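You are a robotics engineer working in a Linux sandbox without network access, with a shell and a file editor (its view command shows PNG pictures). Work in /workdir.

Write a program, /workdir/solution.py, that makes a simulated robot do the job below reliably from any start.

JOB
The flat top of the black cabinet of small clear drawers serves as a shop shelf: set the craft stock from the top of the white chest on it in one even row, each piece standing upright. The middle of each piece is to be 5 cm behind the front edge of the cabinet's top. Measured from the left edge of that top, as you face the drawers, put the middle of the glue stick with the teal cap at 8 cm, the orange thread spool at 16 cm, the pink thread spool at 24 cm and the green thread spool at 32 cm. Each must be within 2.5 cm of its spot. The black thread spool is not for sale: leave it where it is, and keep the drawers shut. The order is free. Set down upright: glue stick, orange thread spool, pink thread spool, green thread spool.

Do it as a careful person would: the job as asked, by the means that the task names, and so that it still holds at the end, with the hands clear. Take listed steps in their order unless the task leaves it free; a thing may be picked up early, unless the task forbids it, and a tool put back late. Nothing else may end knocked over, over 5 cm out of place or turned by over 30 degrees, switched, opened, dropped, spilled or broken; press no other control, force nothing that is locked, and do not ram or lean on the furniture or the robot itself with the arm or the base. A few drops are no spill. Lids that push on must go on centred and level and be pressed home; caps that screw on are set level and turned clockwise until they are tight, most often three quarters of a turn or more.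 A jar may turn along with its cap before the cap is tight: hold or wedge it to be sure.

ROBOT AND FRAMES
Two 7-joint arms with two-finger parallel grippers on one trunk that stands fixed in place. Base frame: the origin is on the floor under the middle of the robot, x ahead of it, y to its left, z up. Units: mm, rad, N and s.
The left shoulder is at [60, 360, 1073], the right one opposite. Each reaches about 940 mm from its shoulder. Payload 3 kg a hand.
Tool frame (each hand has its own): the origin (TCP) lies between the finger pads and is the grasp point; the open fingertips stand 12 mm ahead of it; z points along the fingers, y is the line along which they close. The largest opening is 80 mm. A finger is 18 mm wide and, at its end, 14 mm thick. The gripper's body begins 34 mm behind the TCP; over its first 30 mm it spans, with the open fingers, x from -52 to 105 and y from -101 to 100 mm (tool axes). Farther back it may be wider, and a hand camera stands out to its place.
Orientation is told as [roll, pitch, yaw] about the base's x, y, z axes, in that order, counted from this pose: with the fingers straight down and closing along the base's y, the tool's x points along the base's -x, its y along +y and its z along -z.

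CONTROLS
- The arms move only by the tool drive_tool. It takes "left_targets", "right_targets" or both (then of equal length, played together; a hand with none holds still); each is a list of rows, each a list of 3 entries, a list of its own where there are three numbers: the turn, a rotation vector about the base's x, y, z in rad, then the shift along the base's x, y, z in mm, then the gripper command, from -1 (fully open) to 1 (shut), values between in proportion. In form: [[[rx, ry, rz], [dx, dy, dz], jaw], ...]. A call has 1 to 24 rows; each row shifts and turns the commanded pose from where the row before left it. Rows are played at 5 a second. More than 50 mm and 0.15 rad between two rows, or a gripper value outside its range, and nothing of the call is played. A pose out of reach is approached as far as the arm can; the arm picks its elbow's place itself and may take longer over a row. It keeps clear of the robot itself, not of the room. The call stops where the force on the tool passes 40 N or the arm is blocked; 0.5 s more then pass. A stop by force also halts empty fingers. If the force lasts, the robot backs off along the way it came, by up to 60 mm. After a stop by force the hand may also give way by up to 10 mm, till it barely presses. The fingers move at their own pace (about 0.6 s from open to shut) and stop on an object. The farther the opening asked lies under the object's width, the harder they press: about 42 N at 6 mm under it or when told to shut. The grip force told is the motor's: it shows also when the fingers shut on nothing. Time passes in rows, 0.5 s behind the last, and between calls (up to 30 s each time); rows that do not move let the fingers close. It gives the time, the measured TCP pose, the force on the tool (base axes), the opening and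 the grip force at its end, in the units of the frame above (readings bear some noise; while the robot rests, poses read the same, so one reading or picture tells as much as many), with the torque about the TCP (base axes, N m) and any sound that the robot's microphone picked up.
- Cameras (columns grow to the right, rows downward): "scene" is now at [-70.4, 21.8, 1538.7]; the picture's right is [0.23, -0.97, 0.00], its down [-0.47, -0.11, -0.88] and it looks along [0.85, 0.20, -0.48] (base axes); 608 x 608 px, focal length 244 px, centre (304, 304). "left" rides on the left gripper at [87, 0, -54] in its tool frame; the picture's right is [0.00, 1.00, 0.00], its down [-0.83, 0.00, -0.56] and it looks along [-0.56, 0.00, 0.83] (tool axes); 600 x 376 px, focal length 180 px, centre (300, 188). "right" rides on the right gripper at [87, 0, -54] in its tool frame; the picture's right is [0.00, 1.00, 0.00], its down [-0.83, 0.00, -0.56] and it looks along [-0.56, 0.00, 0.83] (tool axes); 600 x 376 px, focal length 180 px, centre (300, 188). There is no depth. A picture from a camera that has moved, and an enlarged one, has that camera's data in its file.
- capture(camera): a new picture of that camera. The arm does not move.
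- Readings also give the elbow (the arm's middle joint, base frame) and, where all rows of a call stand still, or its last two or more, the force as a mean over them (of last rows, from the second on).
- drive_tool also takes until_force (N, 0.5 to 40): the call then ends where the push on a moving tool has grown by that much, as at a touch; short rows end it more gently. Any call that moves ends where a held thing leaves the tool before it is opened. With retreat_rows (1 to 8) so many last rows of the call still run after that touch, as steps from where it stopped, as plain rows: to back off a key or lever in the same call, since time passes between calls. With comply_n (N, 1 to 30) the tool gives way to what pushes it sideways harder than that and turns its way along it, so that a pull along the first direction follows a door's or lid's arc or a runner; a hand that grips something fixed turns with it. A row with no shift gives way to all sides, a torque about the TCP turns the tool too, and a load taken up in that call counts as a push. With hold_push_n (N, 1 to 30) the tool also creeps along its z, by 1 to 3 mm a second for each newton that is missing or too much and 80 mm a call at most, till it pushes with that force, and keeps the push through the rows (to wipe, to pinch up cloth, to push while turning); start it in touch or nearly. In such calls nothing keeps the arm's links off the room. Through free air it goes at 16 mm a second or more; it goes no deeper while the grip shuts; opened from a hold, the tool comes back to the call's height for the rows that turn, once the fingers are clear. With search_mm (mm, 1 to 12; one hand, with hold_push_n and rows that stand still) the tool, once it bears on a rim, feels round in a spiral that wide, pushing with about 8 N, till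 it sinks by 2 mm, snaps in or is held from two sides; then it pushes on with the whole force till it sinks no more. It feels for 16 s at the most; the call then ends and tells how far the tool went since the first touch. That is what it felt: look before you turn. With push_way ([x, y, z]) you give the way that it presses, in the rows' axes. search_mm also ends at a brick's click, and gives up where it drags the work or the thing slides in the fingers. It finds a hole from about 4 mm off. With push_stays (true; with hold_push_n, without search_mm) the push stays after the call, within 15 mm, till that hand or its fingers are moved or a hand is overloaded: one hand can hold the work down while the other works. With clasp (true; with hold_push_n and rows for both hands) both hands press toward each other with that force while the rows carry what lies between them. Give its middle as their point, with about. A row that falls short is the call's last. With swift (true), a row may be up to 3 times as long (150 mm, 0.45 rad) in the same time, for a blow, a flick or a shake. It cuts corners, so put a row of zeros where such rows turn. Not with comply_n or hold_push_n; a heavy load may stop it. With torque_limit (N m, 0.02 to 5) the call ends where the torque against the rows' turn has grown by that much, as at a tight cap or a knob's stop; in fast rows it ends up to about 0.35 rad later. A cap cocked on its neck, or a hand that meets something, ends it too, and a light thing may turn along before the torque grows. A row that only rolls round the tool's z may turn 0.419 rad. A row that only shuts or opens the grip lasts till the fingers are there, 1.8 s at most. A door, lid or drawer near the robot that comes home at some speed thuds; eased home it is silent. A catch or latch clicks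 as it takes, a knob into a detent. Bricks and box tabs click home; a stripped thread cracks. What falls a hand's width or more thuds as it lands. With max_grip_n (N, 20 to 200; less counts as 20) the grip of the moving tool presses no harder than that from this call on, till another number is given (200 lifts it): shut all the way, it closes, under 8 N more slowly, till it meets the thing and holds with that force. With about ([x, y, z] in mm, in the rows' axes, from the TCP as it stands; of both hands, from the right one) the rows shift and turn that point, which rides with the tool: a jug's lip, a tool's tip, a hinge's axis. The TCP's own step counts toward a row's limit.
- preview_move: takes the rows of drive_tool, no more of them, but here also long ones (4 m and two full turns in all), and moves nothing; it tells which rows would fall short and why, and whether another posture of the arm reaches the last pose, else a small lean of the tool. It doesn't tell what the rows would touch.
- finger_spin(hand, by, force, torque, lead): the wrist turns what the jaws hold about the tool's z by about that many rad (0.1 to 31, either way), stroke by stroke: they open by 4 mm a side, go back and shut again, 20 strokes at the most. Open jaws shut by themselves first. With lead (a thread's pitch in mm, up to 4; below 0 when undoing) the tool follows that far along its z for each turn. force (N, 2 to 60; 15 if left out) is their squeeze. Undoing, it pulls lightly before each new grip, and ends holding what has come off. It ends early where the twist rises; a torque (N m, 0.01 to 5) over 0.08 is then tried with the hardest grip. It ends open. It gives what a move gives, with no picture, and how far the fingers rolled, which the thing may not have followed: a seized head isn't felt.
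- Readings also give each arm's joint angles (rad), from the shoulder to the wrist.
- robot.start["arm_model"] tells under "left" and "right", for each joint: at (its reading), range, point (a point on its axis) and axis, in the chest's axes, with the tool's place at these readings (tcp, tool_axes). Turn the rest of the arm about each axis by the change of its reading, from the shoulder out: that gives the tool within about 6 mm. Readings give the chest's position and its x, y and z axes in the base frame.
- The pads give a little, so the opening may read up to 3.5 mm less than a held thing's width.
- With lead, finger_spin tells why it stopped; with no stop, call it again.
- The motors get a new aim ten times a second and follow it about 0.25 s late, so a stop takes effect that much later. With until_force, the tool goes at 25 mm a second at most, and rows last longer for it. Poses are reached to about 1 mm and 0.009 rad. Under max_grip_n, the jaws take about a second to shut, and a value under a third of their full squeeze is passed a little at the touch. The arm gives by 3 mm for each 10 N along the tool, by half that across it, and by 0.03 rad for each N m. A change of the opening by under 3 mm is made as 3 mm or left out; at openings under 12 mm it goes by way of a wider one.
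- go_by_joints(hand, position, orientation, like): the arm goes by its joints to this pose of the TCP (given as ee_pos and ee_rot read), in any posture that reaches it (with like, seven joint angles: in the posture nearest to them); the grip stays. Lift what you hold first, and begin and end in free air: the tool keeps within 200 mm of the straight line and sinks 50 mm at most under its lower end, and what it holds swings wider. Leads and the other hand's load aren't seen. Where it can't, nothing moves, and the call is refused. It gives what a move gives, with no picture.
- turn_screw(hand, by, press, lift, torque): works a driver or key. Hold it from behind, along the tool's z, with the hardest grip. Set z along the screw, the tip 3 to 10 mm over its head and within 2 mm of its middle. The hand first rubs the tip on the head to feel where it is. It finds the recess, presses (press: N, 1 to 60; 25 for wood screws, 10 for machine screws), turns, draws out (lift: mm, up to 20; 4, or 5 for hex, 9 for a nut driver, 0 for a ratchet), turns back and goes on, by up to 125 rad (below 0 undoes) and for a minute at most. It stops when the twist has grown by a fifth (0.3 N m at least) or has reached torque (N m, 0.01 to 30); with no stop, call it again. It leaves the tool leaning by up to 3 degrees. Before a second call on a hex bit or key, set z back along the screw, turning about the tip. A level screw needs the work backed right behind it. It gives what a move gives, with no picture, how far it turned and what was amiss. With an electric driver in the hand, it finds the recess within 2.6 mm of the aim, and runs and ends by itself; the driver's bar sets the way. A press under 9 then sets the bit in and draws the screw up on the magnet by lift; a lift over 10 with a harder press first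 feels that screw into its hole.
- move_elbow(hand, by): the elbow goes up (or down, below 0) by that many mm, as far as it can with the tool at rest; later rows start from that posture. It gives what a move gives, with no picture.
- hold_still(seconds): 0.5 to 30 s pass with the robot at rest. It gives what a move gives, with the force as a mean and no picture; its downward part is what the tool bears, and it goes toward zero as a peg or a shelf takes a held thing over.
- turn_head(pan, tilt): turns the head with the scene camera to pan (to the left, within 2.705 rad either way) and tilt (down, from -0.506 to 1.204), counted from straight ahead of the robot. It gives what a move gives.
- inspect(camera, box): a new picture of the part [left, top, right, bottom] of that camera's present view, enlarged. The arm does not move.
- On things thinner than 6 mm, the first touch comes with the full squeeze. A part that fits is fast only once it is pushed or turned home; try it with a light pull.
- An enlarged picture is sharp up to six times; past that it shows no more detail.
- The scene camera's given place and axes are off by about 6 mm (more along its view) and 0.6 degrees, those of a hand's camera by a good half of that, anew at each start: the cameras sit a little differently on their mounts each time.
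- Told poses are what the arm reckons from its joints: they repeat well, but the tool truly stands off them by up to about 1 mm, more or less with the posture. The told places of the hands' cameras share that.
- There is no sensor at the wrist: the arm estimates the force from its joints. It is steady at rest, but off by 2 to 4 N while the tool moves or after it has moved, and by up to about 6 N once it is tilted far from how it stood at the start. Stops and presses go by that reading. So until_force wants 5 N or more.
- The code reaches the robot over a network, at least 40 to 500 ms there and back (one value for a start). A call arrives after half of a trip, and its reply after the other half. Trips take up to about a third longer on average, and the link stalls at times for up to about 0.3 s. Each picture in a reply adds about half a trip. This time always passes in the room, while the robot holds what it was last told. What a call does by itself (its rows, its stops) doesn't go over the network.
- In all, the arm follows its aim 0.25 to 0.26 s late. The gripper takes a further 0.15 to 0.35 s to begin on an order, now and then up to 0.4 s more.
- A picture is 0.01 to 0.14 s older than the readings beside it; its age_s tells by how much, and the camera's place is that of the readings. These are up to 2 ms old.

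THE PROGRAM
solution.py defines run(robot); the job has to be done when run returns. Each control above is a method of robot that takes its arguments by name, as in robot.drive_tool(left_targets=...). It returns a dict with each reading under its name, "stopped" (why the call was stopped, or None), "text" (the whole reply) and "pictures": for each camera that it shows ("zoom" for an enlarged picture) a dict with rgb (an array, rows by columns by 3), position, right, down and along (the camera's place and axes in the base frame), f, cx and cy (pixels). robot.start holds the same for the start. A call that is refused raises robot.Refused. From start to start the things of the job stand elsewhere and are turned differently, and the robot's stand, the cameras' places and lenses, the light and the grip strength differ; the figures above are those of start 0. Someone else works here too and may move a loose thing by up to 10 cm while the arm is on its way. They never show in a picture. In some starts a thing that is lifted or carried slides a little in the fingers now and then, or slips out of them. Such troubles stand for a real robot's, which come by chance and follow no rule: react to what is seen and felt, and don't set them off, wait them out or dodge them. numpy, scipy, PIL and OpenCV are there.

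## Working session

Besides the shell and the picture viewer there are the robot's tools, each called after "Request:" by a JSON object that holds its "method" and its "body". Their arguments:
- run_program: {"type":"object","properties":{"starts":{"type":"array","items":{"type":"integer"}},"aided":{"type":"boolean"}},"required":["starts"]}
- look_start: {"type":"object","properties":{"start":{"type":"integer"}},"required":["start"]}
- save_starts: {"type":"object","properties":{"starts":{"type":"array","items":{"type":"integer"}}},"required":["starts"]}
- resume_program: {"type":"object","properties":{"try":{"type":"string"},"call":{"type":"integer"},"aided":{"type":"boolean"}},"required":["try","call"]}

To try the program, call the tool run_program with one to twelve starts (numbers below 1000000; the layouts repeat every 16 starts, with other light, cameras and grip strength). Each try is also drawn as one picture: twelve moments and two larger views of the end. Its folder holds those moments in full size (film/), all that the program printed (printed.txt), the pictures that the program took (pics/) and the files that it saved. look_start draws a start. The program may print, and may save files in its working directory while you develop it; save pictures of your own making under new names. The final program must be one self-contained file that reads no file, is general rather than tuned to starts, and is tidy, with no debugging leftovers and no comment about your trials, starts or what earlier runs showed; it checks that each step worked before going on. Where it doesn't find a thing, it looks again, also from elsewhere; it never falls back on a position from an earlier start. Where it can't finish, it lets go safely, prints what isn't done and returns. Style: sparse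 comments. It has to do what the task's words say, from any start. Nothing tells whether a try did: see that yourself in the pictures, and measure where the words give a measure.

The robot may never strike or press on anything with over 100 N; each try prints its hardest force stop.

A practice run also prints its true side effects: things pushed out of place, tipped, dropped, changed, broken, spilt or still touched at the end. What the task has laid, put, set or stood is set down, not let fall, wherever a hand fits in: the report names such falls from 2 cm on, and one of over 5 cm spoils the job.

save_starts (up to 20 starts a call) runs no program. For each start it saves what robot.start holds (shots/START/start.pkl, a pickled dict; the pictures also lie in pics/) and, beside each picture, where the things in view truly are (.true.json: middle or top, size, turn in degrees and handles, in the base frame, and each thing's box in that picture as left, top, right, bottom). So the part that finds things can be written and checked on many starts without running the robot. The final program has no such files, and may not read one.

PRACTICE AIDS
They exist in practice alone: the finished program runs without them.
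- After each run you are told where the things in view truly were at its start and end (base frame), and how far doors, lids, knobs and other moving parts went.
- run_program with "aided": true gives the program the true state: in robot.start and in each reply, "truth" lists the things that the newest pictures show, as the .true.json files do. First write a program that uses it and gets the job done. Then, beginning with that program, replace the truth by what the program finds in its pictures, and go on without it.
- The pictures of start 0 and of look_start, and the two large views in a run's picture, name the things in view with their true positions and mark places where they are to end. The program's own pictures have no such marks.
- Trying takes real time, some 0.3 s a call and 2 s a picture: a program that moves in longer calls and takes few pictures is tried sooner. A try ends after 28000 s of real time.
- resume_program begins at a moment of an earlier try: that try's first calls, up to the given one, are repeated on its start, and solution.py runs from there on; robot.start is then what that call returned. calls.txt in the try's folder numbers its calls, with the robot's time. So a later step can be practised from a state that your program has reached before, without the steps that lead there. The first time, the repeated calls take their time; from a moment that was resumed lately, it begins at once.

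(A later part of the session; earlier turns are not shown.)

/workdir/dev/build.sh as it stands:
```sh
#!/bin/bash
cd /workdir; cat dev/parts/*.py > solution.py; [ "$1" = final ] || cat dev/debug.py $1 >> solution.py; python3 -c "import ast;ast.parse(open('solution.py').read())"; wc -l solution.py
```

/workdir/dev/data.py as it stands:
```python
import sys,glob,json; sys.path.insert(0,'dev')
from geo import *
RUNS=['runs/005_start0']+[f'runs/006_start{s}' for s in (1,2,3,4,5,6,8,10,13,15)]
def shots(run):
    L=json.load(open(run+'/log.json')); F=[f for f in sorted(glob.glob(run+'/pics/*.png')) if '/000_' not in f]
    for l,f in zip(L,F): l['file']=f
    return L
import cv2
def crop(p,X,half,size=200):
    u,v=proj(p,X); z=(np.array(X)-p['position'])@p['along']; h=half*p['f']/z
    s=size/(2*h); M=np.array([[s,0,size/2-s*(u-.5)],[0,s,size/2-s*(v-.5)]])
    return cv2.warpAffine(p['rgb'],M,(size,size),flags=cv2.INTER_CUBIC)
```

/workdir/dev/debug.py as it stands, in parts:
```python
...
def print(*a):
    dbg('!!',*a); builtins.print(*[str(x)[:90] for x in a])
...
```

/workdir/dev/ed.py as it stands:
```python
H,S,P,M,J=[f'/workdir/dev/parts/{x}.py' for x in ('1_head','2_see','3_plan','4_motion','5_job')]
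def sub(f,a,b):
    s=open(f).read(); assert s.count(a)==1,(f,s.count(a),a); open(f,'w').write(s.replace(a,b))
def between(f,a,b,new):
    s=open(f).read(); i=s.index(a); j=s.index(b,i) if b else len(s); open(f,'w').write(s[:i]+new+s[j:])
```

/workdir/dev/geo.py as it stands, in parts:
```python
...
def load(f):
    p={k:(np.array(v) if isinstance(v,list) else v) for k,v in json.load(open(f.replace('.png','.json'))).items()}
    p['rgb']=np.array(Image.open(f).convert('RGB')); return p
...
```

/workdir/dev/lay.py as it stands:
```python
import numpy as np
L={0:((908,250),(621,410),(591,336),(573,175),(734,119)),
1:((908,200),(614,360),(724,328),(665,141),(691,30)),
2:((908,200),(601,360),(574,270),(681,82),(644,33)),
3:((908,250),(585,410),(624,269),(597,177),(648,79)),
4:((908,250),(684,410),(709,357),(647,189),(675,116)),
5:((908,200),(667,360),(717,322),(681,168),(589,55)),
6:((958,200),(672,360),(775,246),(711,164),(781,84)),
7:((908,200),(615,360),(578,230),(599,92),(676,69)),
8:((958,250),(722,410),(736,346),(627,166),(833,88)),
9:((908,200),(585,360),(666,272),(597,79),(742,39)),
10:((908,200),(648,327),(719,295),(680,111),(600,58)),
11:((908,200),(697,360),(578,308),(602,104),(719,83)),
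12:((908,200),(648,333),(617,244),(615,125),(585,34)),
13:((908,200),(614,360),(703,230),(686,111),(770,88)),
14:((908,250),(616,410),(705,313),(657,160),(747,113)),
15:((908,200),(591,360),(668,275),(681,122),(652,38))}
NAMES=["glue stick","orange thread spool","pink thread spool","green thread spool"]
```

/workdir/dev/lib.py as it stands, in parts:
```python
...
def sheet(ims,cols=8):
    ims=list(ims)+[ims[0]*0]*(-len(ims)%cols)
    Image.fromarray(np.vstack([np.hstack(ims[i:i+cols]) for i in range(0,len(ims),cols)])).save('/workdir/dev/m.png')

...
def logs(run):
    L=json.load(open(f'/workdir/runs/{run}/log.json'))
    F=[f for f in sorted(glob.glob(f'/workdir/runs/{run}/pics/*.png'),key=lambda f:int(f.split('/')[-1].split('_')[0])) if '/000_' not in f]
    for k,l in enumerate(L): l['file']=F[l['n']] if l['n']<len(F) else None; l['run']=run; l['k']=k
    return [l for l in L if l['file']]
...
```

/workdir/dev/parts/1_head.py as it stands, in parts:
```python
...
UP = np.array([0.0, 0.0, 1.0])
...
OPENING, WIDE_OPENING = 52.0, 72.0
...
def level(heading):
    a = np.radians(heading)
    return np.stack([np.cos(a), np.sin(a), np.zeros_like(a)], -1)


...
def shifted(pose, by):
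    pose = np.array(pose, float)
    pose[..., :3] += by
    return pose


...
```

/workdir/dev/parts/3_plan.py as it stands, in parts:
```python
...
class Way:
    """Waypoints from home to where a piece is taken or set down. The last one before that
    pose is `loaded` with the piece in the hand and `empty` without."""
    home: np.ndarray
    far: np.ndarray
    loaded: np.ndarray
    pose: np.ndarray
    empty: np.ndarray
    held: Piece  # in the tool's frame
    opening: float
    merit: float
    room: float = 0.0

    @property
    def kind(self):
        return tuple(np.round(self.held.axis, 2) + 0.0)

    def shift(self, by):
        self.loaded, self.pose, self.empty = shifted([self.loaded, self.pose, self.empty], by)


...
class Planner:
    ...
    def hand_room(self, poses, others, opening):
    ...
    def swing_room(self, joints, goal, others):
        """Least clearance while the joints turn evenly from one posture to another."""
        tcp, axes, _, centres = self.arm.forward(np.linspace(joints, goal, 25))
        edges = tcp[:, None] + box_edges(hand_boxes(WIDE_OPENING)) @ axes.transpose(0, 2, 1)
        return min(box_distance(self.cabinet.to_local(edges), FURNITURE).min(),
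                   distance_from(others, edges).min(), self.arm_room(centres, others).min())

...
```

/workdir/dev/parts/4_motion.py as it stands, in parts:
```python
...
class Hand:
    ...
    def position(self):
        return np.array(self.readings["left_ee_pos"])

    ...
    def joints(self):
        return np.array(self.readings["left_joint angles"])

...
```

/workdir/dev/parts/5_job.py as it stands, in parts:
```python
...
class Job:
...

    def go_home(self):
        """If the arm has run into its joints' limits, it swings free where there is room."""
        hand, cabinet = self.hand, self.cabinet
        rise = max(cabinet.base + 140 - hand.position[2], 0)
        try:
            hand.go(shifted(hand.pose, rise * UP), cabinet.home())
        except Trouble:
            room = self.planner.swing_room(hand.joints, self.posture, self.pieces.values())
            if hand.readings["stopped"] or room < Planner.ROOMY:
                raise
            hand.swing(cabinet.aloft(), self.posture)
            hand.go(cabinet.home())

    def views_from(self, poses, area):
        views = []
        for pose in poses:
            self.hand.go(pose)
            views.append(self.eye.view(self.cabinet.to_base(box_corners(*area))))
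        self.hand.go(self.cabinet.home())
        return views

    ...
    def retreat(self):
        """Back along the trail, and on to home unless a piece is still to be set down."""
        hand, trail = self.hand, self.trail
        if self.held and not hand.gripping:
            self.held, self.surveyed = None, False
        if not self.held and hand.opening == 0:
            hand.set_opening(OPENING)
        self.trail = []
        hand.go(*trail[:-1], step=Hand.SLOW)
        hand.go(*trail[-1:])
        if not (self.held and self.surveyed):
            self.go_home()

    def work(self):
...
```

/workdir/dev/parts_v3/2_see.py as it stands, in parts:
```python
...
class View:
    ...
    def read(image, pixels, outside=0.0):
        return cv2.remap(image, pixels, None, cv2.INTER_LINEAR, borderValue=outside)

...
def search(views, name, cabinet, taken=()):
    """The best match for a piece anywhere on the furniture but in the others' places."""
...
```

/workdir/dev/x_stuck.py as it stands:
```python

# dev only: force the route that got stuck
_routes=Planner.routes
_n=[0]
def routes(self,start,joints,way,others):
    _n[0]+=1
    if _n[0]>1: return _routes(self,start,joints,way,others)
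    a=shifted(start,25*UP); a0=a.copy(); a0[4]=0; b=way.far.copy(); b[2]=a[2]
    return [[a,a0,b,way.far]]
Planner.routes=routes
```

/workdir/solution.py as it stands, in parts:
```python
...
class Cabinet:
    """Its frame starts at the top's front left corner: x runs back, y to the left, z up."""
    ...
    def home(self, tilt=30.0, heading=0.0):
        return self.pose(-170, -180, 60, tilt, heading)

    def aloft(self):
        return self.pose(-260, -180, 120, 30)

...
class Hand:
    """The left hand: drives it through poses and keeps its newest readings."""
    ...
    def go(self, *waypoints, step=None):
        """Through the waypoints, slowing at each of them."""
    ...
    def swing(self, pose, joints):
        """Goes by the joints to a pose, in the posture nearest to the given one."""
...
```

Request:
{"method": "resume_program", "body": {"try": "026_start32", "call": 32}}

```text
start 32: the program ran to its end; ended at 79 s after 8 calls; force stops 0; side effects: thread spool is still touched; picture: runs/027_start32/film.png
truly, at the start (base frame, mm): glue stick middle [621.0, 410.0, 861.0], turned -90.0 degrees; button cabinet top top [908.0, 250.0, 1120.0], turned -90.0 degrees; thread spool middle [591.0, 336.0, 841.0], turned -107.0 degrees; thread spool middle [573.0, 175.0, 841.0], turned 176.0 degrees; thread spool middle [734.0, 119.0, 841.0], turned -27.0 degrees
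truly, at the end (base frame, mm): glue stick middle [621.0, 410.0, 861.0], turned -90.0 degrees; button cabinet top top [908.0, 250.0, 1120.0], turned -90.0 degrees; thread spool middle [591.0, 336.0, 841.0], turned -107.0 degrees; thread spool middle [573.0, 175.0, 841.0], turned 176.0 degrees; thread spool middle [754.0, 131.0, 1070.0], turned -57.0 degrees; top right button cabinet drawer middle [903.0, 104.0, 1068.0], slid to 0.0 (shut 0.0, open 125.0); top third button cabinet drawer middle [903.0, 201.0, 1068.0], slid to 0.0 (shut 0.0, open 125.0); second right button cabinet drawer middle [903.0, 104.0, 995.0], slid to 0.0 (shut 0.0, open 125.0); second third button cabinet drawer middle [903.0, 201.0, 995.0], slid to 0.0 (shut 0.0, open 125.0); third right button cabinet drawer middle [903.0, 104.0, 922.0], slid to 0.0 (shut 0.0, open 125.0); top second button cabinet drawer middle [903.0, 298.0, 1068.0], slid to 0.0 (shut 0.0, open 125.0); third third button cabinet drawer middle [903.0, 201.0, 922.0], slid to 0.0 (shut 0.0, open 125.0); second second button cabinet drawer middle [903.0, 298.0, 995.0], slid to 0.0 (shut 0.0, open 125.0); third second button cabinet drawer middle [903.0, 298.0, 922.0], slid to 0.0 (shut 0.0, open 125.0); bottom right button cabinet drawer middle [903.0, 104.0, 849.0], slid to 0.0 (shut 0.0, open 125.0); bottom third button cabinet drawer middle [903.0, 201.0, 849.0], slid to 0.0 (shut 0.0, open 125.0)
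truly, parts that move: pattern book front half turns from 0 (shut) to 180 (open) degrees: -0 at the start, -0 to -0 on the way, -0 at the end; top third button cabinet drawer slides from 0 (shut) to 125 (open) mm: 0 at the start, 0 to 0 on the way, 0 at the end; top second button cabinet drawer slides from 0 (shut) to 125 (open) mm: 0 at the start, 0 to 0 on the way, 0 at the end; top left button cabinet drawer slides from 0 (shut) to 125 (open) mm: 0 at the start, 0 to 0 on the way, 0 at the end; top right button cabinet drawer slides from 0 (shut) to 125 (open) mm: 0 at the start, 0 to 0 on the way, 0 at the end; second second button cabinet drawer slides from 0 (shut) to 125 (open) mm: 0 at the start, 0 to 0 on the way, 0 at the end; second third button cabinet drawer slides from 0 (shut) to 125 (open) mm: 0 at the start, 0 to 0 on the way, 0 at the end; second left button cabinet drawer slides from 0 (shut) to 125 (open) mm: 0 at the start, 0 to 0 on the way, 0 at the end
[ 752.1   131.1  1075.1    45.38  -14.93] [ 0.53  0.64 -0.35  1.17 -2.85 -0.58 -0.1 ]
same the arm could not change its posture: it found no way there; nothing moved
back the arm could not change its posture: it found no way there; nothing moved
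backup the arm could not change its posture: it found no way there; nothing moved
up the arm could not change its posture: it found no way there; nothing moved
home the arm could not change its posture: it found no way there; nothing moved
home45 the arm could not change its posture: it found no way there; nothing moved
high the arm could not change its posture: it found no way there; nothing moved
aloft the arm could not change its posture: it found no way there; nothing moved
```

```bash
cd /workdir; cat dev/parts/*.py > solution.py; cat >> solution.py <<'EOF'

def run(robot):
    np.set_printoptions(precision=2,suppress=True,linewidth=200)
    hand=Hand(robot); hand.opening=0
    cab=Cabinet(np.array([828,449.4,1120.]),0.)
    post=np.array([0.3,-0.43,-0.09,2.25,-0.19,0.81,-2.83])
    print(hand.pose,hand.joints)
    for k in range(4):
        p=hand.pose+[-30,0,0,10,0]
        try: hand.go(p)
        except Trouble as t: print(t)
        print(hand.pose,hand.joints)
        for name,goal in (('aloft',cab.aloft()),('home',cab.home()),('same',p)):
            try:
                hand.swing(goal,post); print(name,'OK',hand.pose,hand.joints,hand.width); return
            except Trouble as t: print(name,'no')
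EOF
```

```text
(no output)
```

Request:
{"method": "resume_program", "body": {"try": "026_start32", "call": 32}}

```text
start 32: the program ran to its end; ended at 85 s after 6 calls; force stops 0; side effects: thread spool is still touched; picture: runs/028_start32/film.png
truly, at the start (base frame, mm): glue stick middle [621.0, 410.0, 861.0], turned -90.0 degrees; button cabinet top top [908.0, 250.0, 1120.0], turned -90.0 degrees; thread spool middle [591.0, 336.0, 841.0], turned -107.0 degrees; thread spool middle [573.0, 175.0, 841.0], turned 176.0 degrees; thread spool middle [734.0, 119.0, 841.0], turned -27.0 degrees
truly, at the end (base frame, mm): glue stick middle [621.0, 410.0, 861.0], turned -90.0 degrees; button cabinet top top [908.0, 250.0, 1120.0], turned -90.0 degrees; thread spool middle [591.0, 336.0, 841.0], turned -107.0 degrees; thread spool middle [573.0, 175.0, 841.0], turned 176.0 degrees; thread spool middle [570.0, 269.0, 1235.0], turned -46.0 degrees; glue stick cap middle [621.0, 410.0, 900.0], turned -90.0 degrees; top second button cabinet drawer middle [903.0, 298.0, 1068.0], slid to 0.0 (shut 0.0, open 125.0); top third button cabinet drawer middle [903.0, 201.0, 1068.0], slid to 0.0 (shut 0.0, open 125.0); top left button cabinet drawer middle [903.0, 395.0, 1068.0], slid to 0.0 (shut 0.0, open 125.0); top right button cabinet drawer middle [903.0, 104.0, 1068.0], slid to 0.0 (shut 0.0, open 125.0); second second button cabinet drawer middle [903.0, 298.0, 995.0], slid to 0.0 (shut 0.0, open 125.0); second third button cabinet drawer middle [903.0, 201.0, 995.0], slid to 0.0 (shut 0.0, open 125.0); knitting pattern book middle [875.0, 250.0, 1543.0], turned -90.0 degrees; second left button cabinet drawer middle [903.0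, 395.0, 995.0], slid to 0.0 (shut 0.0, open 125.0); pattern book front half middle [875.0, 250.0, 1549.0], turned to -0.0 degrees (shut 0.0, open 180.0); second right button cabinet drawer middle [903.0, 104.0, 995.0], slid to 0.0 (shut 0.0, open 125.0)
truly, parts that move: top right button cabinet drawer slides from 0 (shut) to 125 (open) mm: 0 at the start, 0 to 0 on the way, 0 at the end; top third button cabinet drawer slides from 0 (shut) to 125 (open) mm: 0 at the start, 0 to 0 on the way, 0 at the end; second right button cabinet drawer slides from 0 (shut) to 125 (open) mm: 0 at the start, 0 to 0 on the way, 0 at the end; second third button cabinet drawer slides from 0 (shut) to 125 (open) mm: 0 at the start, 0 to 0 on the way, 0 at the end; third right button cabinet drawer slides from 0 (shut) to 125 (open) mm: 0 at the start, 0 to 0 on the way, 0 at the end; top second button cabinet drawer slides from 0 (shut) to 125 (open) mm: 0 at the start, 0 to 0 on the way, 0 at the end; third third button cabinet drawer slides from 0 (shut) to 125 (open) mm: 0 at the start, 0 to 0 on the way, 0 at the end; second second button cabinet drawer slides from 0 (shut) to 125 (open) mm: 0 at the start, 0 to 0 on the way, 0 at the end
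[ 752.1   131.1  1075.1    45.38  -14.93] [ 0.53  0.64 -0.35  1.17 -2.85 -0.58 -0.1 ]
[ 721.2   130.5  1074.6    55.63  -15.08] [ 0.61  0.39 -0.35  1.6  -2.88 -0.21 -0.14]
aloft no
home no
same no
[ 691.7   131.3  1075.1    65.66  -15.3 ] [ 0.53  0.21 -0.21  1.9  -2.86  0.12 -0.21]
aloft OK [ 568.    268.9  1239.8    29.97    0.21] [ 0.3  -0.42 -0.09  2.25 -0.2   0.81 -2.82] 16.0
```

```bash
cd /workdir; cat > /tmp/e.py <<'EOF'
import sys; sys.path.insert(0,'/workdir/dev')
from ed import *
between(J,'    def go_home','    def views_from','''    def unflip_wrist(self):
        """A flipped wrist runs into its limit. Once it is straight, it can swing back."""
        hand, planner, pieces = self.hand, self.planner, self.pieces.values()
        while hand.joints[5] < 0:
            pose = hand.pose + [*-30 * level(hand.pose[4]), 10, 0]
            if pose[3] > 90 or planner.hand_room(pose[None], pieces, OPENING)[0] < Planner.ROOMY:
                return
            hand.go(pose)
        if planner.swing_room(hand.joints, self.posture, pieces) > Planner.ROOMY:
            hand.swing(self.cabinet.aloft(), self.posture)

''')
sub(J,'''            self.go_home()
''','''            if hand.flipped:
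                self.unflip_wrist()
            rise = max(self.cabinet.base + 140 - hand.position[2], 0)
            hand.go(shifted(hand.pose, rise * UP), self.cabinet.home())
''')
sub(M,'''    @property
    def width(self):''','''    @property
    def flipped(self):
        return abs(self.joints[4]) > np.pi / 2 and self.joints[5] < -0.3

    @property
    def width(self):''')
EOF
python3 /tmp/e.py; dev/build.sh dev/x_stuck.py
```

```text
1452 solution.py
```

Request:
{"method": "run_program", "body": {"starts": [32]}}

```text
start 32: the program ran to its end; ended at 455 s after 201 calls; force stops 0; side effects: none; picture: runs/029_start32/film.png
truly, at the start (base frame, mm): glue stick middle [621.0, 410.0, 861.0], turned -90.0 degrees; button cabinet top top [908.0, 250.0, 1120.0], turned -90.0 degrees; thread spool middle [591.0, 336.0, 841.0], turned -107.0 degrees; thread spool middle [573.0, 175.0, 841.0], turned 176.0 degrees; thread spool middle [734.0, 119.0, 841.0], turned -27.0 degrees
truly, at the end (base frame, mm): glue stick middle [877.0, 369.0, 1161.0], turned -98.0 degrees; button cabinet top top [908.0, 250.0, 1120.0], turned -90.0 degrees; thread spool middle [885.0, 290.0, 1141.0], turned -144.0 degrees; thread spool middle [879.0, 209.0, 1141.0], turned 145.0 degrees; thread spool middle [877.0, 129.0, 1141.0], turned 122.0 degrees; glue stick cap middle [877.0, 369.0, 1200.0], turned -98.0 degrees; top second button cabinet drawer middle [903.0, 298.0, 1068.0], slid to 0.0 (shut 0.0, open 125.0); top third button cabinet drawer middle [903.0, 201.0, 1068.0], slid to -0.0 (shut 0.0, open 125.0); top left button cabinet drawer middle [903.0, 395.0, 1068.0], slid to 0.0 (shut 0.0, open 125.0); second second button cabinet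 drawer middle [903.0, 298.0, 995.0], slid to 0.0 (shut 0.0, open 125.0); second third button cabinet drawer middle [903.0, 201.0, 995.0], slid to 0.0 (shut 0.0, open 125.0); top right button cabinet drawer middle [903.0, 104.0, 1068.0], slid to 0.0 (shut 0.0, open 125.0); second left button cabinet drawer middle [903.0, 395.0, 995.0], slid to 0.0 (shut 0.0, open 125.0); second right button cabinet drawer middle [903.0, 104.0, 995.0], slid to 0.0 (shut 0.0, open 125.0); third second button cabinet drawer middle [903.0, 298.0, 922.0], slid to 0.0 (shut 0.0, open 125.0); third third button cabinet drawer middle [903.0, 201.0, 922.0], slid to 0.0 (shut 0.0, open 125.0)
truly, parts that move: pattern book front half turns from 0 (shut) to 180 (open) degrees: -0 at the start, -0 to -0 on the way, -0 at the end; top third button cabinet drawer slides from 0 (shut) to 125 (open) mm: 0 at the start, 0 to 0 on the way, -0 at the end; top second button cabinet drawer slides from 0 (shut) to 125 (open) mm: 0 at the start, 0 to 0 on the way, 0 at the end; top left button cabinet drawer slides from 0 (shut) to 125 (open) mm: 0 at the start, 0 to 0 on the way, 0 at the end; top right button cabinet drawer slides from 0 (shut) to 125 (open) mm: 0 at the start, 0 to 0 on the way, 0 at the end; second second button cabinet drawer slides from 0 (shut) to 125 (open) mm: 0 at the start, 0 to 0 on the way, 0 at the end; second third button cabinet drawer slides from 0 (shut) to 125 (open) mm: 0 at the start, 0 to 0 on the way, 0 at the end; second left button cabinet drawer slides from 0 (shut) to 125 (open) mm: 0 at the start, 0 to 0 on the way, 0 at the end
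the hand stopped on its way: stopped in row 4 (left hand): the held thing left the tool; t
the hand stopped on its way: stopped in row 7 (left hand): the held thing left the tool; t
the hand stopped on its way: stopped in row 4 (left hand): the held thing left the tool; t
```

```bash
cd /workdir; cut -c1-150 runs/029_start32/dbg.txt | sed 's/  */ /g' | grep -v '^!!' | head -90
```

```text
cabinet [ 830.1 451.7 1120.5] -0.0 mount [ 84.5 1.5 -49.2]
cabinet [ 827.7 449.4 1121.6] -0.1 mount [ 84.5 1.5 -49.2]
survey gre [734. 117.8 843.1] [ 0. 0. 100.] | pin [574.2 173.9 843.1] [ 0. 0. 100.] | ora [592.1 333.8 843.1] [ 0. 0. 100.] | glu [622.2 407
move green thread spool room 14 14 [731.9 117.2 847.7 45. 15. ] [ 875.1 129.8 1147.7 45. -15. ] t41
 look#4 t55 [732. 117. 968. 45. 15.] w51.9 gre [735.1 118.2 843.1] [ 0. 0. 100.] 
 look#5 t58 [734. 118. 908. 45. 15.] w51.9 gre [734.8 118.5 843.1] [ 0. 0. 100.] 
 look#6 t62 [732. 118. 848. 45. 15.] w51.9 gre [736. 118.7 843.1] [ 0. 0. 100.] 
 STOP stopped in row 4 (left hand): the held thing left the tool; the commanded pose is now the measured one [731.8 117.9 872.9 45.2 9.4] 0.0 [ 0.
survey gre [758.7 123.9 835.3] [97. 26. 0.] | pin [574.2 174. 843.1] [ 0. 0. 100.] | ora [592. 334. 843.1] [ 0. 0. 100.] | glu [622.1 407.6 
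move pink thread spool room 14 14 [572.1 173.4 847.7 45. 15. ] [ 875.2 209.6 1147.7 45. -7.5] t92
 look#10 t108 [572. 173. 967. 45. 15.] w52.3 pin [574.2 174.4 843.1] [ 0. 0. 100.] 
 look#11 t112 [572. 174. 908. 45. 15.] w52.3 pin [574.1 174.4 843.1] [ 0. 0. 100.] 
 look#12 t115 [572. 173. 847. 45. 15.] w52.3 pin [575.6 174.7 843.1] [ 0. 0. 100.] 
 route 73 [-255. -277. -249.] [-255. -277. -249.] [ -75. -240. -249.] [ -75. -240. 42.]
 look#13 t128 [ 752. 210. 1164. 45. -7.] w16.0 pin [ 754.3 210.2 1159.1] [ 0. -0. 100.] held ang 0 
 look#14 t132 [ 876. 209. 1164. 45. -8.] w16.0 pin [ 877.9 209. 1159.5] [ 0. -0. 100.] held ang 0 
 touch [ 0.1 -0.6 -1. ] [1.1, -4.2, 1.7]
 look#15 t136 [ 875. 209. 1147. 45. -7.] w16.0 pin [ 877.4 208.7 1142.1] [ 0. -0. 100.] held ang 0 
 look#16 t142 [ 834. 214. 1190. 45. -7.] w51.9 pin [ 878.9 207.5 1143.1] [ 0. 0. 100.] 
move orange thread spool room 14 14 [590.2 333. 847.7 45. 30. ] [ 875.3 289.3 1147.7 45. 0. ] t148
 RESET [-0.5 -0.5 0.6 2.2 0.3 0.8 -3.2] [ 0.5 -0.4 -0.2 2.2 -0.3 0.8 -2.8] [ 567.5 269.5 1241.7 30. 0. ]
 look#17 t163 [590. 334. 968. 45. 30.] w51.9 ora [592.7 336. 843.1] [ 0. 0. 100.] 
 look#18 t165 [591. 334. 907. 45. 30.] w51.9 ora [592.4 335.7 843.1] [ 0. 0. 100.] 
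 look#19 t169 [591. 335. 848. 45. 30.] w51.9 ora [593.4 336.3 843.1] [ 0. 0. 100.] 
 route 65 [-237. -115. -249.] [-237. -115. -249.] [ -75. -160. -214.] [ -75. -160. 42.]
 look#20 t182 [ 753. 289. 1163. 45. 0.] w16.0 ora [ 755.1 289. 1158.1] [ 0. -0. 100.] held ang 0 
 look#21 t185 [ 875. 289. 1164. 45. -0.] w16.0 ora [ 877.4 289.4 1159.9] [ -0. -0. 100.] held ang 0 
 touch [0. 0.1 1.5] [2.0, -4.0, 2.4]
 look#22 t190 [ 875. 289. 1149. 45. -0.] w16.0 ora [ 877.4 289.4 1144.6] [ -0. -0. 100.] held ang 0 
 look#23 t195 [ 833. 289. 1190. 45. 0.] w51.9 ora [ 884.1 287.9 1143.1] [ 0. 0. 100.] 
move glue stick room 18 15 [620. 406.4 877.3 55. 30. ] [ 875.3 368.3 1177.3 55. 22.5] t201
 RESET [-0.2 -0.5 0.3 2.2 0.1 0.8 -3. ] [ 0.5 -0.4 -0.2 2.2 -0.3 0.8 -2.8] [ 567.6 270.2 1241.2 30.1 -0.2]
 look#24 t216 [620. 406. 998. 55. 30.] w51.9 glu [622.8 409.3 867.1] [ 0. 0. 100.] 
 look#25 t218 [620. 408. 937. 55. 30.] w51.9 glu [622.1 409.6 867.1] [ 0. 0. 100.] 
 look#26 t222 [620. 409. 877. 55. 30.] w51.9 glu [622. 410.2 867.1] [ 0. 0. 100.] 
 route 64 [-208. -41. -219.] [-208. -41. -219.] [ -75. -81. -219.] [-75. -81. 72.]
 look#27 t234 [ 753. 369. 1193. 55. 23.] w24.2 glu [ 755.2 370. 1183.1] [ -0. -0. 100.] held ang 0 
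 look#28 t238 [ 875. 368. 1193. 55. 22.] w24.2 glu [ 877.5 369.4 1182.8] [ 1. -0. 100.] held ang 0 
 touch [ 0.3 -0.4 -0.2] [0.3, -4.1, 2.0]
 look#29 t242 [ 876. 368. 1177. 55. 22.] w24.2 glu [ 877.9 368.8 1166.9] [ 0. 0. 100.] held ang 0 
 look#30 t248 [ 830. 350. 1211. 55. 23.] w51.9 glu [ 877.4 368.6 1167.1] [ 0. 0. 100.] 
move green thread spool room 9 9 [760.3 124.4 841.2 -15. 195.1] [665.6 259.7 841.2 -15. 0. ] t254
 look#31 t268 [761. 126. 961. -15. 195.] w51.9 gre [758.3 125.2 835.3] [97. 26. 0.] 
 look#32 t271 [760. 125. 902. -15. 195.] w51.9 gre [757.4 124.3 835.3] [96. 27. 0.] 
 look#33 t274 [760. 124. 841. -15. 195.] w51.9 gre [757.4 124.3 835.3] [96. 27. 0.] 
 route 1 [ -68. -325. -160.] [-170. -180. 60.] [-170. -180. 60.] [-162. -190. -160.]
 STOP stopped in row 7 (left hand): the held thing left the tool; the commanded pose is now the measured one [759.1 124.2 941.1 -14.7 194.9] 0.0 [ 0.
survey gre [759.3 124.6 835.3] [97. 23. 0.] | pin [ 878. 207.2 1143.1] [ 0. 0. 100.] | ora [ 883.8 286.6 1143.1] [ 0. 0. 100.] | glu [ 876.6
move green thread spool room 8 9 [761. 125. 841.2 -15. 193.5] [665.6 259.7 841.2 -15. 0. ] t312
 look#37 t329 [761. 125. 962. -15. 194.] w51.9 gre [758.3 126.1 835.3] [97. 24. 0.] 
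 look#38 t332 [760. 126. 900. -15. 194.] w51.9 gre [757.6 125.4 835.3] [96. 28. 0.] 
 look#39 t335 [759. 126. 842. -15. 194.] w51.9 gre [757.6 125.4 835.3] [96. 28. 0.] 
 route 1 [ -68. -324. -160.] [-170. -180. 60.] [-170. -180. 60.] [-162. -190. -160.]
 STOP stopped in row 4 (left hand): the held thing left the tool; the commanded pose is now the measured one [ 687.9 226.2 1115. -4.3 58.2] 0.0
survey gre [701.8 248.6 835.3] [46. 89. -0.] | pin [ 878. 206.8 1143.1] [ 0. 0. 100.] | ora [ 883.8 286.3 1143.1] [ 0. 0. 100.] | glu [ 876.9
move green thread spool room 5 5 [703.1 251. 841.3 -5. 62.4] [ 873.3 129.3 1147.5 80. 0. ] t376
 look#43 t388 [704. 250. 961. -5. 62.] w51.9 gre [701.9 249.8 835.3] [46. 89. 0.] 
 look#44 t391 [703. 253. 901. -5. 63.] w51.9 gre [702.4 250.7 835.3] [47. 88. 0.] 
 look#45 t394 [704. 254. 841. -5. 62.] w51.9 gre [702.4 250.7 835.3] [47. 88. 0.] 
 route 67 [-123. -196. -249.] [-123. -196. -249.] [ -75. -320. -214.] [ -75. -320. 42.]
 look#46 t410 [ 752. 129. 1164. 80. 0.] w15.2 gre [ 758.1 128.9 1160.2] [ 9. -1. 100.] held ang 0 
 look#47 t413 [ 873. 129. 1163. 80. 0.] w15.2 gre [ 878.7 129. 1159.5] [ 9. 0. 100.] held ang 0 
 touch [-0.1 0.3 1. ] [1.1, -5.3, 3.0]
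 look#48 t417 [ 873. 130. 1148. 80. -0.] w15.2 gre [ 878.9 129.6 1145.3] [ 8. 0. 100.] held ang 0 
 look#49 t423 [ 814. 129. 1156. 80. -0.] w52.3 gre [ 876.2 128.1 1143.1] [ 0. 0. 100.] 
 joints differ [ 0.9 0.6 -1.2 1.3 -2.5 -1.1 -0.2] [ 1. -0.2 -0.8 2.1 -0.4 0.7 -2.7] [ 656.5 268.7 1182.1 30.1 -0.1]
move none t431
survey gre [ 876.7 128.2 1143.1] [ 0. 0. 100.] | pin [ 878.5 208.1 1143.1] [ 0. 0. 100.] | ora [ 883.9 287.5 1143.1] [ 0. 0. 100.] | glu [
move none t450
```

Request:
{"method": "run_program", "body": {"starts": [48]}}

```text
start 48: the program ran to its end; ended at 224 s after 142 calls; force stops 0; side effects: none; picture: runs/030_start48/film.png
truly, at the start (base frame, mm): glue stick middle [621.0, 410.0, 861.0], turned -90.0 degrees; button cabinet top top [908.0, 250.0, 1120.0], turned -90.0 degrees; thread spool middle [591.0, 336.0, 841.0], turned -107.0 degrees; thread spool middle [573.0, 175.0, 841.0], turned 176.0 degrees; thread spool middle [734.0, 119.0, 841.0], turned -27.0 degrees; part-used ball of yarn middle [820.0, 40.0, 1561.0], turned 50.0 degrees
truly, at the end (base frame, mm): glue stick middle [875.0, 372.0, 1161.0], turned -99.0 degrees; button cabinet top top [908.0, 250.0, 1120.0], turned -90.0 degrees; thread spool middle [877.0, 291.0, 1141.0], turned -135.0 degrees; thread spool middle [879.0, 210.0, 1141.0], turned 161.0 degrees; thread spool middle [874.0, 130.0, 1141.0], turned -61.0 degrees; glue stick cap middle [875.0, 372.0, 1200.0], turned -99.0 degrees; top second button cabinet drawer middle [903.0, 298.0, 1068.0], slid to 0.0 (shut 0.0, open 125.0); top third button cabinet drawer middle [903.0, 201.0, 1068.0], slid to 0.0 (shut 0.0, open 125.0); top left button cabinet drawer middle [903.0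, 395.0, 1068.0], slid to 0.0 (shut 0.0, open 125.0); second second button cabinet drawer middle [903.0, 298.0, 995.0], slid to 0.0 (shut 0.0, open 125.0); second third button cabinet drawer middle [903.0, 201.0, 995.0], slid to 0.0 (shut 0.0, open 125.0); top right button cabinet drawer middle [903.0, 104.0, 1068.0], slid to 0.0 (shut 0.0, open 125.0); second left button cabinet drawer middle [903.0, 395.0, 995.0], slid to 0.0 (shut 0.0, open 125.0); second right button cabinet drawer middle [903.0, 104.0, 995.0], slid to 0.0 (shut 0.0, open 125.0); third second button cabinet drawer middle [903.0, 298.0, 922.0], slid to 0.0 (shut 0.0, open 125.0); third third button cabinet drawer middle [903.0, 201.0, 922.0], slid to 0.0 (shut 0.0, open 125.0)
truly, parts that move: pattern book front half turns from 0 (shut) to 180 (open) degrees: -0 at the start, -0 to -0 on the way, -0 at the end; top second button cabinet drawer slides from 0 (shut) to 125 (open) mm: 0 at the start, 0 to 0 on the way, 0 at the end; top third button cabinet drawer slides from 0 (shut) to 125 (open) mm: 0 at the start, 0 to 0 on the way, 0 at the end; top left button cabinet drawer slides from 0 (shut) to 125 (open) mm: 0 at the start, 0 to 0 on the way, 0 at the end; top right button cabinet drawer slides from 0 (shut) to 125 (open) mm: 0 at the start, 0 to 0 on the way, 0 at the end; second second button cabinet drawer slides from 0 (shut) to 125 (open) mm: 0 at the start, 0 to 0 on the way, 0 at the end; second third button cabinet drawer slides from 0 (shut) to 125 (open) mm: 0 at the start, 0 to 0 on the way, 0 at the end; second left button cabinet drawer slides from 0 (shut) to 125 (open) mm: 0 at the start, 0 to 0 on the way, 0 at the end
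the hand stopped on its way: out of reach
```

```bash
cd /workdir; cut -c1-150 runs/030_start48/dbg.txt | sed 's/  */ /g' | grep -v '^!!\|look#\|touch' | head -40
```

```text
cabinet [ 829.5 444.5 1120.4] 0.1 mount [ 85.8 -0.7 -54.7]
cabinet [ 825.9 447.8 1121.7] 0.0 mount [ 85.8 -0.7 -54.7]
survey gre [732.1 120.6 843.2] [ 0. 0. 100.] | pin [572.8 175.8 843.2] [ 0. 0. 100.] | ora [590.4 336.2 843.2] [ 0. 0. 100.] | glu [620.7 410
move green thread spool room 14 14 [730. 120.1 847.8 45. 15. ] [ 873.9 128.4 1147.8 45. -15. ] t29
 STOP out of reach [ 750.8 129.3 1070.8 45. -15. ] 15.9 [ 0.5 0.6 -0.4 1.2 -2.8 -0.6 -0.1]
 swing room 67.79325866699219
 RESET [ 0.3 0.2 -0. 1.9 -2.9 0.1 -0.2] [ 0.5 -0.4 -0.2 2.2 -0.3 0.8 -2.8] [ 565.9 268.1 1241.3 30.1 0.1]
survey pin [573.1 175.9 843.2] [ 0. 0. 100.] | ora [590.6 336.5 843.2] [ 0. 0. 100.] | glu [621. 410.1 867.2] [ 0. 0. 100.] | bla [610.7 32
 route 2 [ -75. -319. 42.] [ -75. -319. 42.] [ -75. -319. 42.] [ -75. -319. 42.]
move pink thread spool room 14 14 [571. 175.3 847.8 45. 15. ] [ 873.8 208.1 1147.8 45. -7.5] t101
 route 73 [-255. -275. -248.] [-255. -275. -248.] [ -75. -240. -248.] [ -75. -240. 42.]
move orange thread spool room 14 14 [588.8 335.4 847.8 45. 30. ] [ 873.8 287.8 1147.8 45. 0. ] t135
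 RESET [-0.2 -0.5 0.4 2.2 0.1 0.8 -3.1] [ 0.4 -0.4 -0.2 2.2 -0.3 0.8 -2.8] [ 566.2 267.8 1241.7 30.1 -0.2]
 route 66 [-237. -113. -249.] [-237. -113. -249.] [-125. -160. -249.] [-125. -160. 42.]
move glue stick room 18 14 [618.9 408.9 877.4 55. 30. ] [ 873.6 366.9 1177.4 55. 22.5] t174
 route 64 [-207. -40. -219.] [-207. -40. -219.] [ -75. -81. -219.] [-75. -81. 72.]
move none t207
survey gre [ 871.4 130.9 1143.2] [ 0. 0. 100.] | pin [ 876.1 209. 1143.2] [ 0. 0. 100.] | ora [ 873.6 289.2 1143.2] [ 0. 0. 100.] | glu [
move none t219
```

```bash
cd /workdir; for s in 36 39 37; do echo == $s; grep -n -B4 -A6 "has shifted" runs/024_start$s/dbg.txt | cut -c1-150 | sed 's/  */ /g' | head -40; done; grep -h -A3 "glue stick room" runs/024_start37/dbg.txt | cut -c1-120| sed 's/  */ /g'; tail -12 runs/024_start37/dbg.txt | cut -c1-150| sed 's/  */ /g'
```

```text
== 36
40- look#28 t189 [ 874. 368. 1193. 55. 7.] w24.2 glu [ 876.9 368.7 1182.8] [ 0. 0. 100.] held ang 0 
41- touch [ 0. -0.5 1.3] [-6.3, 0.5, 1.3]
42- look#29 t193 [ 874. 369. 1178. 55. 8.] w24.2 glu [ 876.7 369. 1167.8] [ -0. -0. 100.] held ang 0 
43- look#30 t198 [ 826. 363. 1210. 55. 8.] w52.2 glu [ 841.6 378.6 1166.5] [ 0. 0. 100.] 
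44:!! the glue stick has shifted
45-move glue stick room 18 18 [ 839.2 378.2 1176.7 55. 7.5] [ 874.2 369.2 1176.7 55. 7.5] t202
46- look#31 t207 [ 752. 378. 1192. 55. 7.] w52.2 glu [ 840.4 381.5 1166.5] [ 0. 0. 100.] 
47- look#32 t209 [ 789. 375. 1212. 55. 8.] w52.2 glu [ 841.1 382.4 1166.5] [ 0. 0. 100.] 
48- look#33 t212 [ 838. 382. 1176. 55. 8.] w52.2 glu [ 841.8 382.4 1166.5] [ 0. 0. 100.] 
49- route 2 [-75. -80. 72.] [-75. -80. 72.] [-75. -80. 72.] [-75. -80. 72.]
50- look#34 t218 [ 751. 369. 1193. 55. 7.] w24.0 glu [ 753.5 369.6 1183. ] [ -1. 0. 100.] held ang 0 
--
54- look#37 t229 [ 826. 363. 1211. 55. 7.] w52.0 glu [ 877.1 368.9 1166.5] [ 0. 0. 100.] 
55-move pink thread spool room 7 14 [636.6 206.4 840.2 -35. 176. ] [ 871.5 209.5 1146.7 55. 0. ] t234
56- RESET [-0.2 -0.5 0.4 2.3 0.1 0.8 -3.1] [ 0.4 -0.4 -0.1 2.2 -0.2 0.8 -2.8]
57- look#38 t250 [637. 207. 960. -35. 176.] w52.0 pin [640.7 203.7 834.7] [100. -6. -0.] 
58:!! the pink thread spool has shifted
59-move pink thread spool room 8 15 [644.4 203.4 840.4 -25. -3.6] [ 871.3 209.5 1146.3 65. 0. ] t260
60- look#39 t266 [645. 203. 960. -25. -4.] w52.0 pin [640.7 204.1 834.7] [100. -3. 0.] 
61- look#40 t267 [644. 205. 901. -25. -3.] w52.0 pin [640.8 203.4 834.7] [100. 2. 0.] 
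62- look#41 t270 [645. 203. 841. -25. -4.] w52.0 pin [640.8 203.4 834.7] [100. 2. 0.] 
63- route 35 [-182. -246. -155.] [-170. -180. 60.] [-170. -180. 60.] [ -75. -240. 41.]
64- look#42 t282 [ 752. 210. 1161. 65. 0.] w15.8 pin [ 757.7 210. 1157.4] [ 0. -0. 100.] held ang 0 
== 39
41- look#30 t192 [ 875. 319. 1191. 55. -0.] w24.1 glu [ 877.5 319.2 1180.7] [ 0. 0. 100.] held ang 0 
42- touch [-0.1 -1.4 2.6] [-1.2, -1.9, 1.1]
43- look#31 t195 [ 875. 318. 1178. 55. -0.] w24.1 glu [ 877.4 318.4 1167.9] [ -0. -1. 100.] held ang 0 
44- look#32 t199 [ 826. 320. 1210. 55. -0.] w51.8 glu [ 878.7 328.7 1165.2] [ 0. 0. 100.] 
45:!! the glue stick has shifted
46-move none t203
47-survey gre [ 874.8 78.6 1141.2] [ 0. 0. 100.] | ora [ 876.1 240.1 1141.2] [ 0. 0. 100.] | glu [ 878.8 328.7 1165.2] [ 0. 0. 100.] | bl
48-move none t229
49-!! Not done: the pink thread spool was not found.
== 37
move glue stick room 13 18 [664.3 357.8 877.5 55. 15. ] [ 873.4 318.7 1177.5 55. 0. ] t109
 RESET [-0.4 -0.5 0.6 2.2 0.2 0.8 -3. ] [ 0.4 -0.4 -0.1 2.2 -0.3 0.8 -2.7]
 look#18 t121 [665. 359. 997. 55. 14.] w51.7 glu [667.2 359.7 867.2] [ 0. 0. 100.] 
 look#19 t122 [664. 359. 938. 55. 15.] w51.7 glu [667.2 359.9 867.2] [ 0. 0. 100.] 
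 look#25 t152 [715. 320. 968. 45. 15.] w51.7 ora [717.2 321.7 843.2] [ 0. 0. 100.] 
 look#26 t153 [715. 321. 908. 45. 15.] w51.7 ora [718.4 321.6 843.2] [ 0. 0. 100.] 
 look#27 t155 [716. 321. 848. 45. 15.] w51.7 ora [718.4 322.1 843.2] [ 0. 0. 100.] 
 route 37 [-110. -76. -249.] [-110. -76. -249.] [ -75. -160. -249.] [ -75. -160. 42.]
 look#28 t164 [ 752. 237. 1163. 45. 7.] w16.0 ora [ 754.1 237.6 1158.7] [ 0. -1. 100.] held ang 0 
 look#29 t167 [ 874. 239. 1165. 45. 8.] w16.0 ora [ 875.9 239.3 1160.3] [ -0. 0. 100.] held ang 0 
 touch [-0.7 -0.3 -3. ] [-0.2, -1.0, 2.0]
 look#30 t170 [ 874. 238. 1145. 45. 8.] w16.0 ora [ 875.9 238.5 1140.3] [ -0. 0. 100.] held ang 0 
 look#31 t174 [ 832. 233. 1190. 45. 7.] w52.1 ora [ 874. 237.8 1143.2] [ 0. 0. 100.] 
move none t179
survey gre [ 877.5 78.5 1143.2] [ 0. 0. 100.] | pin [ 875.6 158.4 1143.2] [ 0. 0. 100.] | ora [ 873.1 237.8 1143.2] [ 0. 0. 100.] | glu [
move none t190
```

```bash
cd /workdir; export OMP_NUM_THREADS=1; cat > /tmp/b.py <<'EOF'
exec(open('/workdir/dev/lib.py').read())
ims=[]
for run,ks in (('024_start36',(27,28,29,30)),('024_start39',(29,30,31,32))):
    L=logs(run)
    for k in ks:
        im=load(L[k]['file'])['rgb'][100:340,200:400]; ims.append(cv2.resize(np.uint8(im),None,fx=2,fy=2,interpolation=cv2.INTER_CUBIC))
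sheet(ims,4)
EOF
python3 /tmp/b.py; grep -n " 19[0-9]\.[0-9] s" runs/024_start36/calls.txt
```

```text
109:109 192.9 s drive_tool
110:110 193.2 s capture
111:111 195.4 s drive_tool
112:112 197.6 s drive_tool
113:113 197.7 s capture
114:114 198.9 s drive_tool
```

View /workdir/dev/m.png

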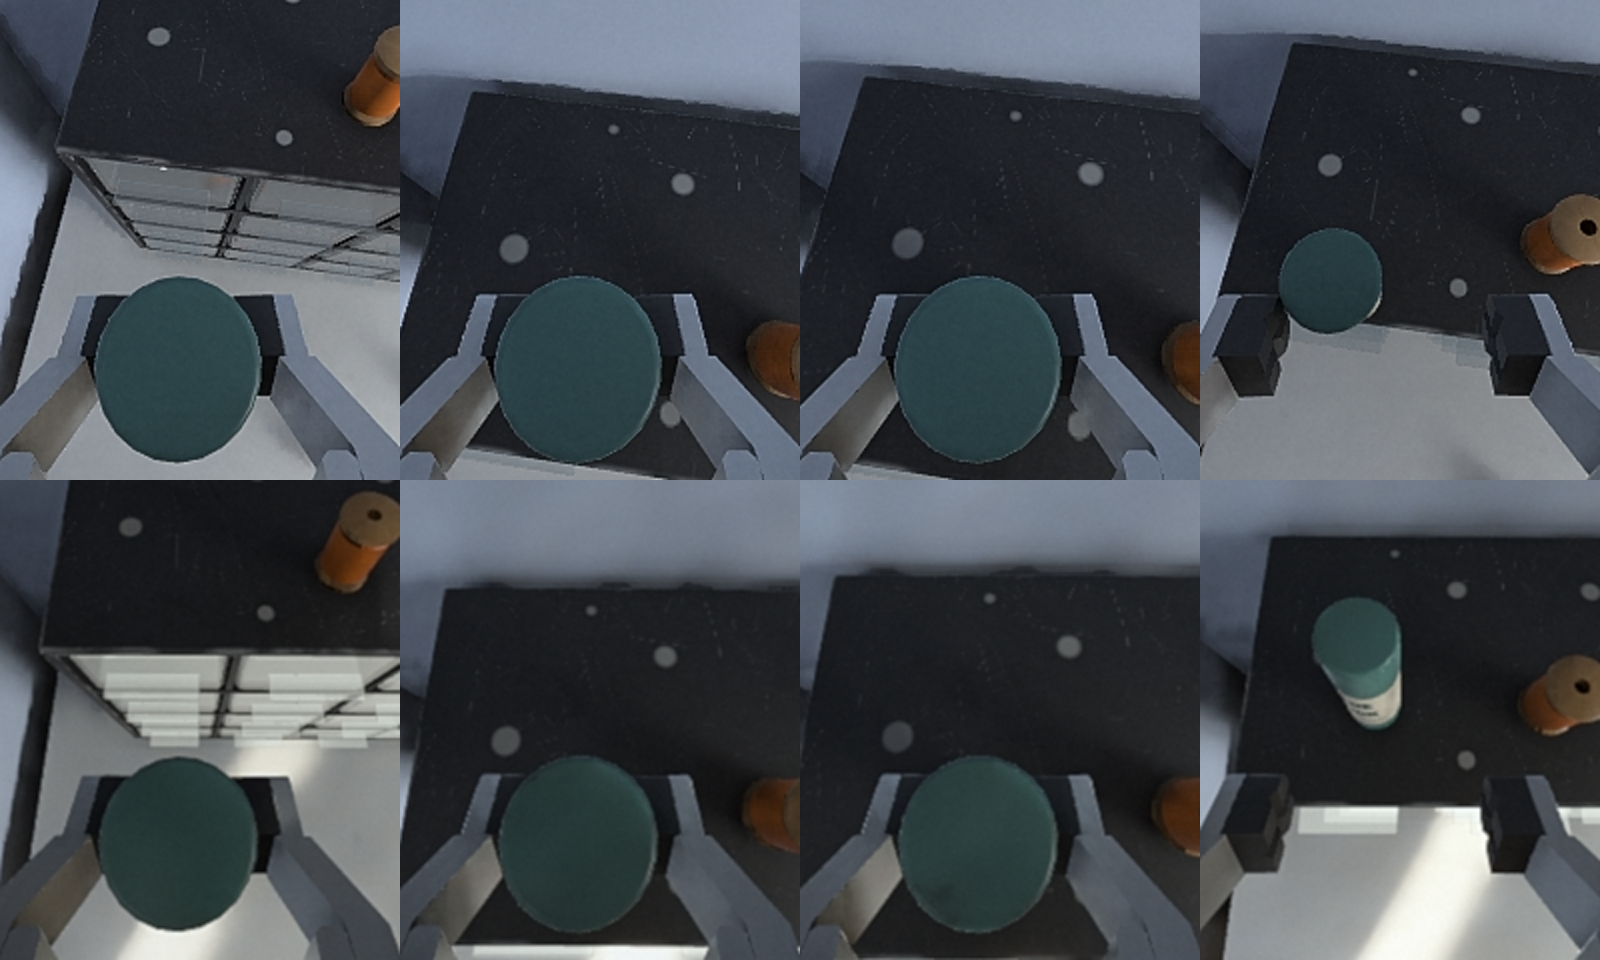

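```bash
cd /workdir; cat > dev/rel.py <<'EOF'
import re,glob,sys,numpy as np
num=lambda s:[float(x) for x in re.findall(r'-?\d+\.?\d*',s)]
R=[]
for f in sorted(glob.glob('/workdir/runs/*/dbg.txt')):
    if int(f.split('/')[3][:3])<int(sys.argv[1]): continue
    L=open(f).read().split('\n')
    for i,l in enumerate(L):
        if l.startswith('  touch') and i+2<len(L) and 'look#' in L[i+1] and 'look#' in L[i+2] and 'held' not in L[i+2]:
            b=re.findall(r'\[[^\]]*\]',l); a=re.findall(r'\[[^\]]*\]',L[i+1]); c=re.findall(r'\[[^\]]*\]',L[i+2])
            if len(c)<3: continue
            name=re.search(r'w[\d.]+ (\w+)',L[i+1]).group(1)
            d=np.array(num(c[1]))-num(a[1])
            R.append((name=='glu',num(b[0])[2],np.hypot(*d[:2]),d[:2].round(1),num(a[2]),f.split('/')[3],num(b[1])))
for g in (False,True):
    print('glue' if g else 'spools')
    for lo,hi in ((-20,-2),(-2,-1),(-1,0),(0,1),(1,2),(2,20)):
        r=[x[2] for x in R if x[0]==g and lo<=x[1]<hi]
        print(' ',lo,hi,len(r),np.sort(np.round(r)).astype(int).tolist())
for x in R:
    if x[2]>5: print(x)
EOF
python3 dev/rel.py 11
```

```text
spools
  -20 -2 14 [0, 0, 1, 1, 1, 1, 1, 2, 2, 2, 2, 2, 3, 5]
  -2 -1 13 [0, 0, 1, 1, 1, 1, 1, 1, 1, 1, 2, 2, 4]
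  -1 0 31 [0, 0, 0, 0, 0, 0, 0, 1, 1, 1, 1, 1, 1, 1, 1, 1, 1, 1, 1, 1, 1, 1, 1, 2, 2, 2, 2, 2, 2, 3, 4]
  0 1 28 [0, 0, 0, 0, 0, 0, 0, 1, 1, 1, 1, 1, 1, 1, 1, 1, 1, 2, 2, 2, 2, 2, 2, 3, 3, 5, 5, 8]
  1 2 15 [0, 1, 1, 1, 1, 1, 1, 2, 2, 3, 4, 7, 8, 9, 10]
  2 20 6 [0, 1, 1, 6, 13, 15]
glue
  -20 -2 0 []
  -2 -1 0 []
  -1 0 17 [0, 1, 1, 1, 1, 1, 1, 1, 1, 1, 1, 1, 1, 2, 3, 4, 5]
  0 1 11 [0, 0, 1, 1, 2, 2, 2, 2, 2, 3, 4]
  1 2 6 [0, 1, 2, 6, 13, 36]
  2 20 3 [2, 7, 10]
(False, 1.3, np.float64(8.297590011563505), array([ 8.1, -1.8]), [2.0, -0.0, 100.0], '011_start16', [-3.3, 0.7, 0.7])
(False, 1.9, np.float64(9.700000000000045), array([9.7, 0. ]), [0.0, 0.0, 100.0], '011_start20', [2.2, -1.4, -0.8])
(False, 3.0, np.float64(13.224220203853276), array([13.2, -0.8]), [-4.0, 0.0, 100.0], '011_start22', [1.8, 3.7, -0.6])
(True, 4.0, np.float64(7.003570517957227), array([-6.9,  1.2]), [3.0, 0.0, 100.0], '011_start22', [2.2, 3.6, 0.5])
(False, 1.6, np.float64(9.323089616645246), array([ 8.6, -3.6]), [6.0, -0.0, 100.0], '011_start23', [3.1, 0.6, 0.1])
(False, 0.6, np.float64(7.877182237323166), array([ 7.4, -2.7]), [6.0, -1.0, 100.0], '011_start24', [1.7, -3.2, 2.3])
(False, 2.1, np.float64(14.54957044039445), array([14.5, -1.2]), [-1.0, -0.0, 100.0], '011_start24', [0.4, -3.2, 1.0])
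(False, -4.1, np.float64(5.208646657242213), array([-5.2,  0.3]), [17.0, -0.0, 99.0], '020_start4', [-1.4, -0.5, -0.7])
(False, 6.9, np.float64(5.5542776307995485), array([-1.3, -5.4]), [-100.0, 0.0, 0.0], '021_start8', [1.4, 1.1, 0.7])
(True, 1.9, np.float64(12.532358118087755), array([12.5,  0.9]), [4.0, 0.0, 100.0], '023_start8', [-0.2, -0.4, 3.2])
(True, 1.6, np.float64(5.571355310873584), array([ 5.2, -2. ]), [2.0, 0.0, 100.0], '023_start8', [-0.6, -1.1, 3.4])
(True, 1.3, np.float64(36.38914673360729), array([-35.1,   9.6]), [-0.0, -0.0, 100.0], '024_start36', [-6.3, 0.5, 1.3])
(True, 2.6, np.float64(10.381714694596477), array([ 1.3, 10.3]), [-0.0, -1.0, 100.0], '024_start39', [-1.2, -1.9, 1.1])
(False, 1.5, np.float64(6.865857557508793), array([ 6.7, -1.5]), [-0.0, -0.0, 100.0], '029_start32', [2.0, -4.0, 2.4])
```

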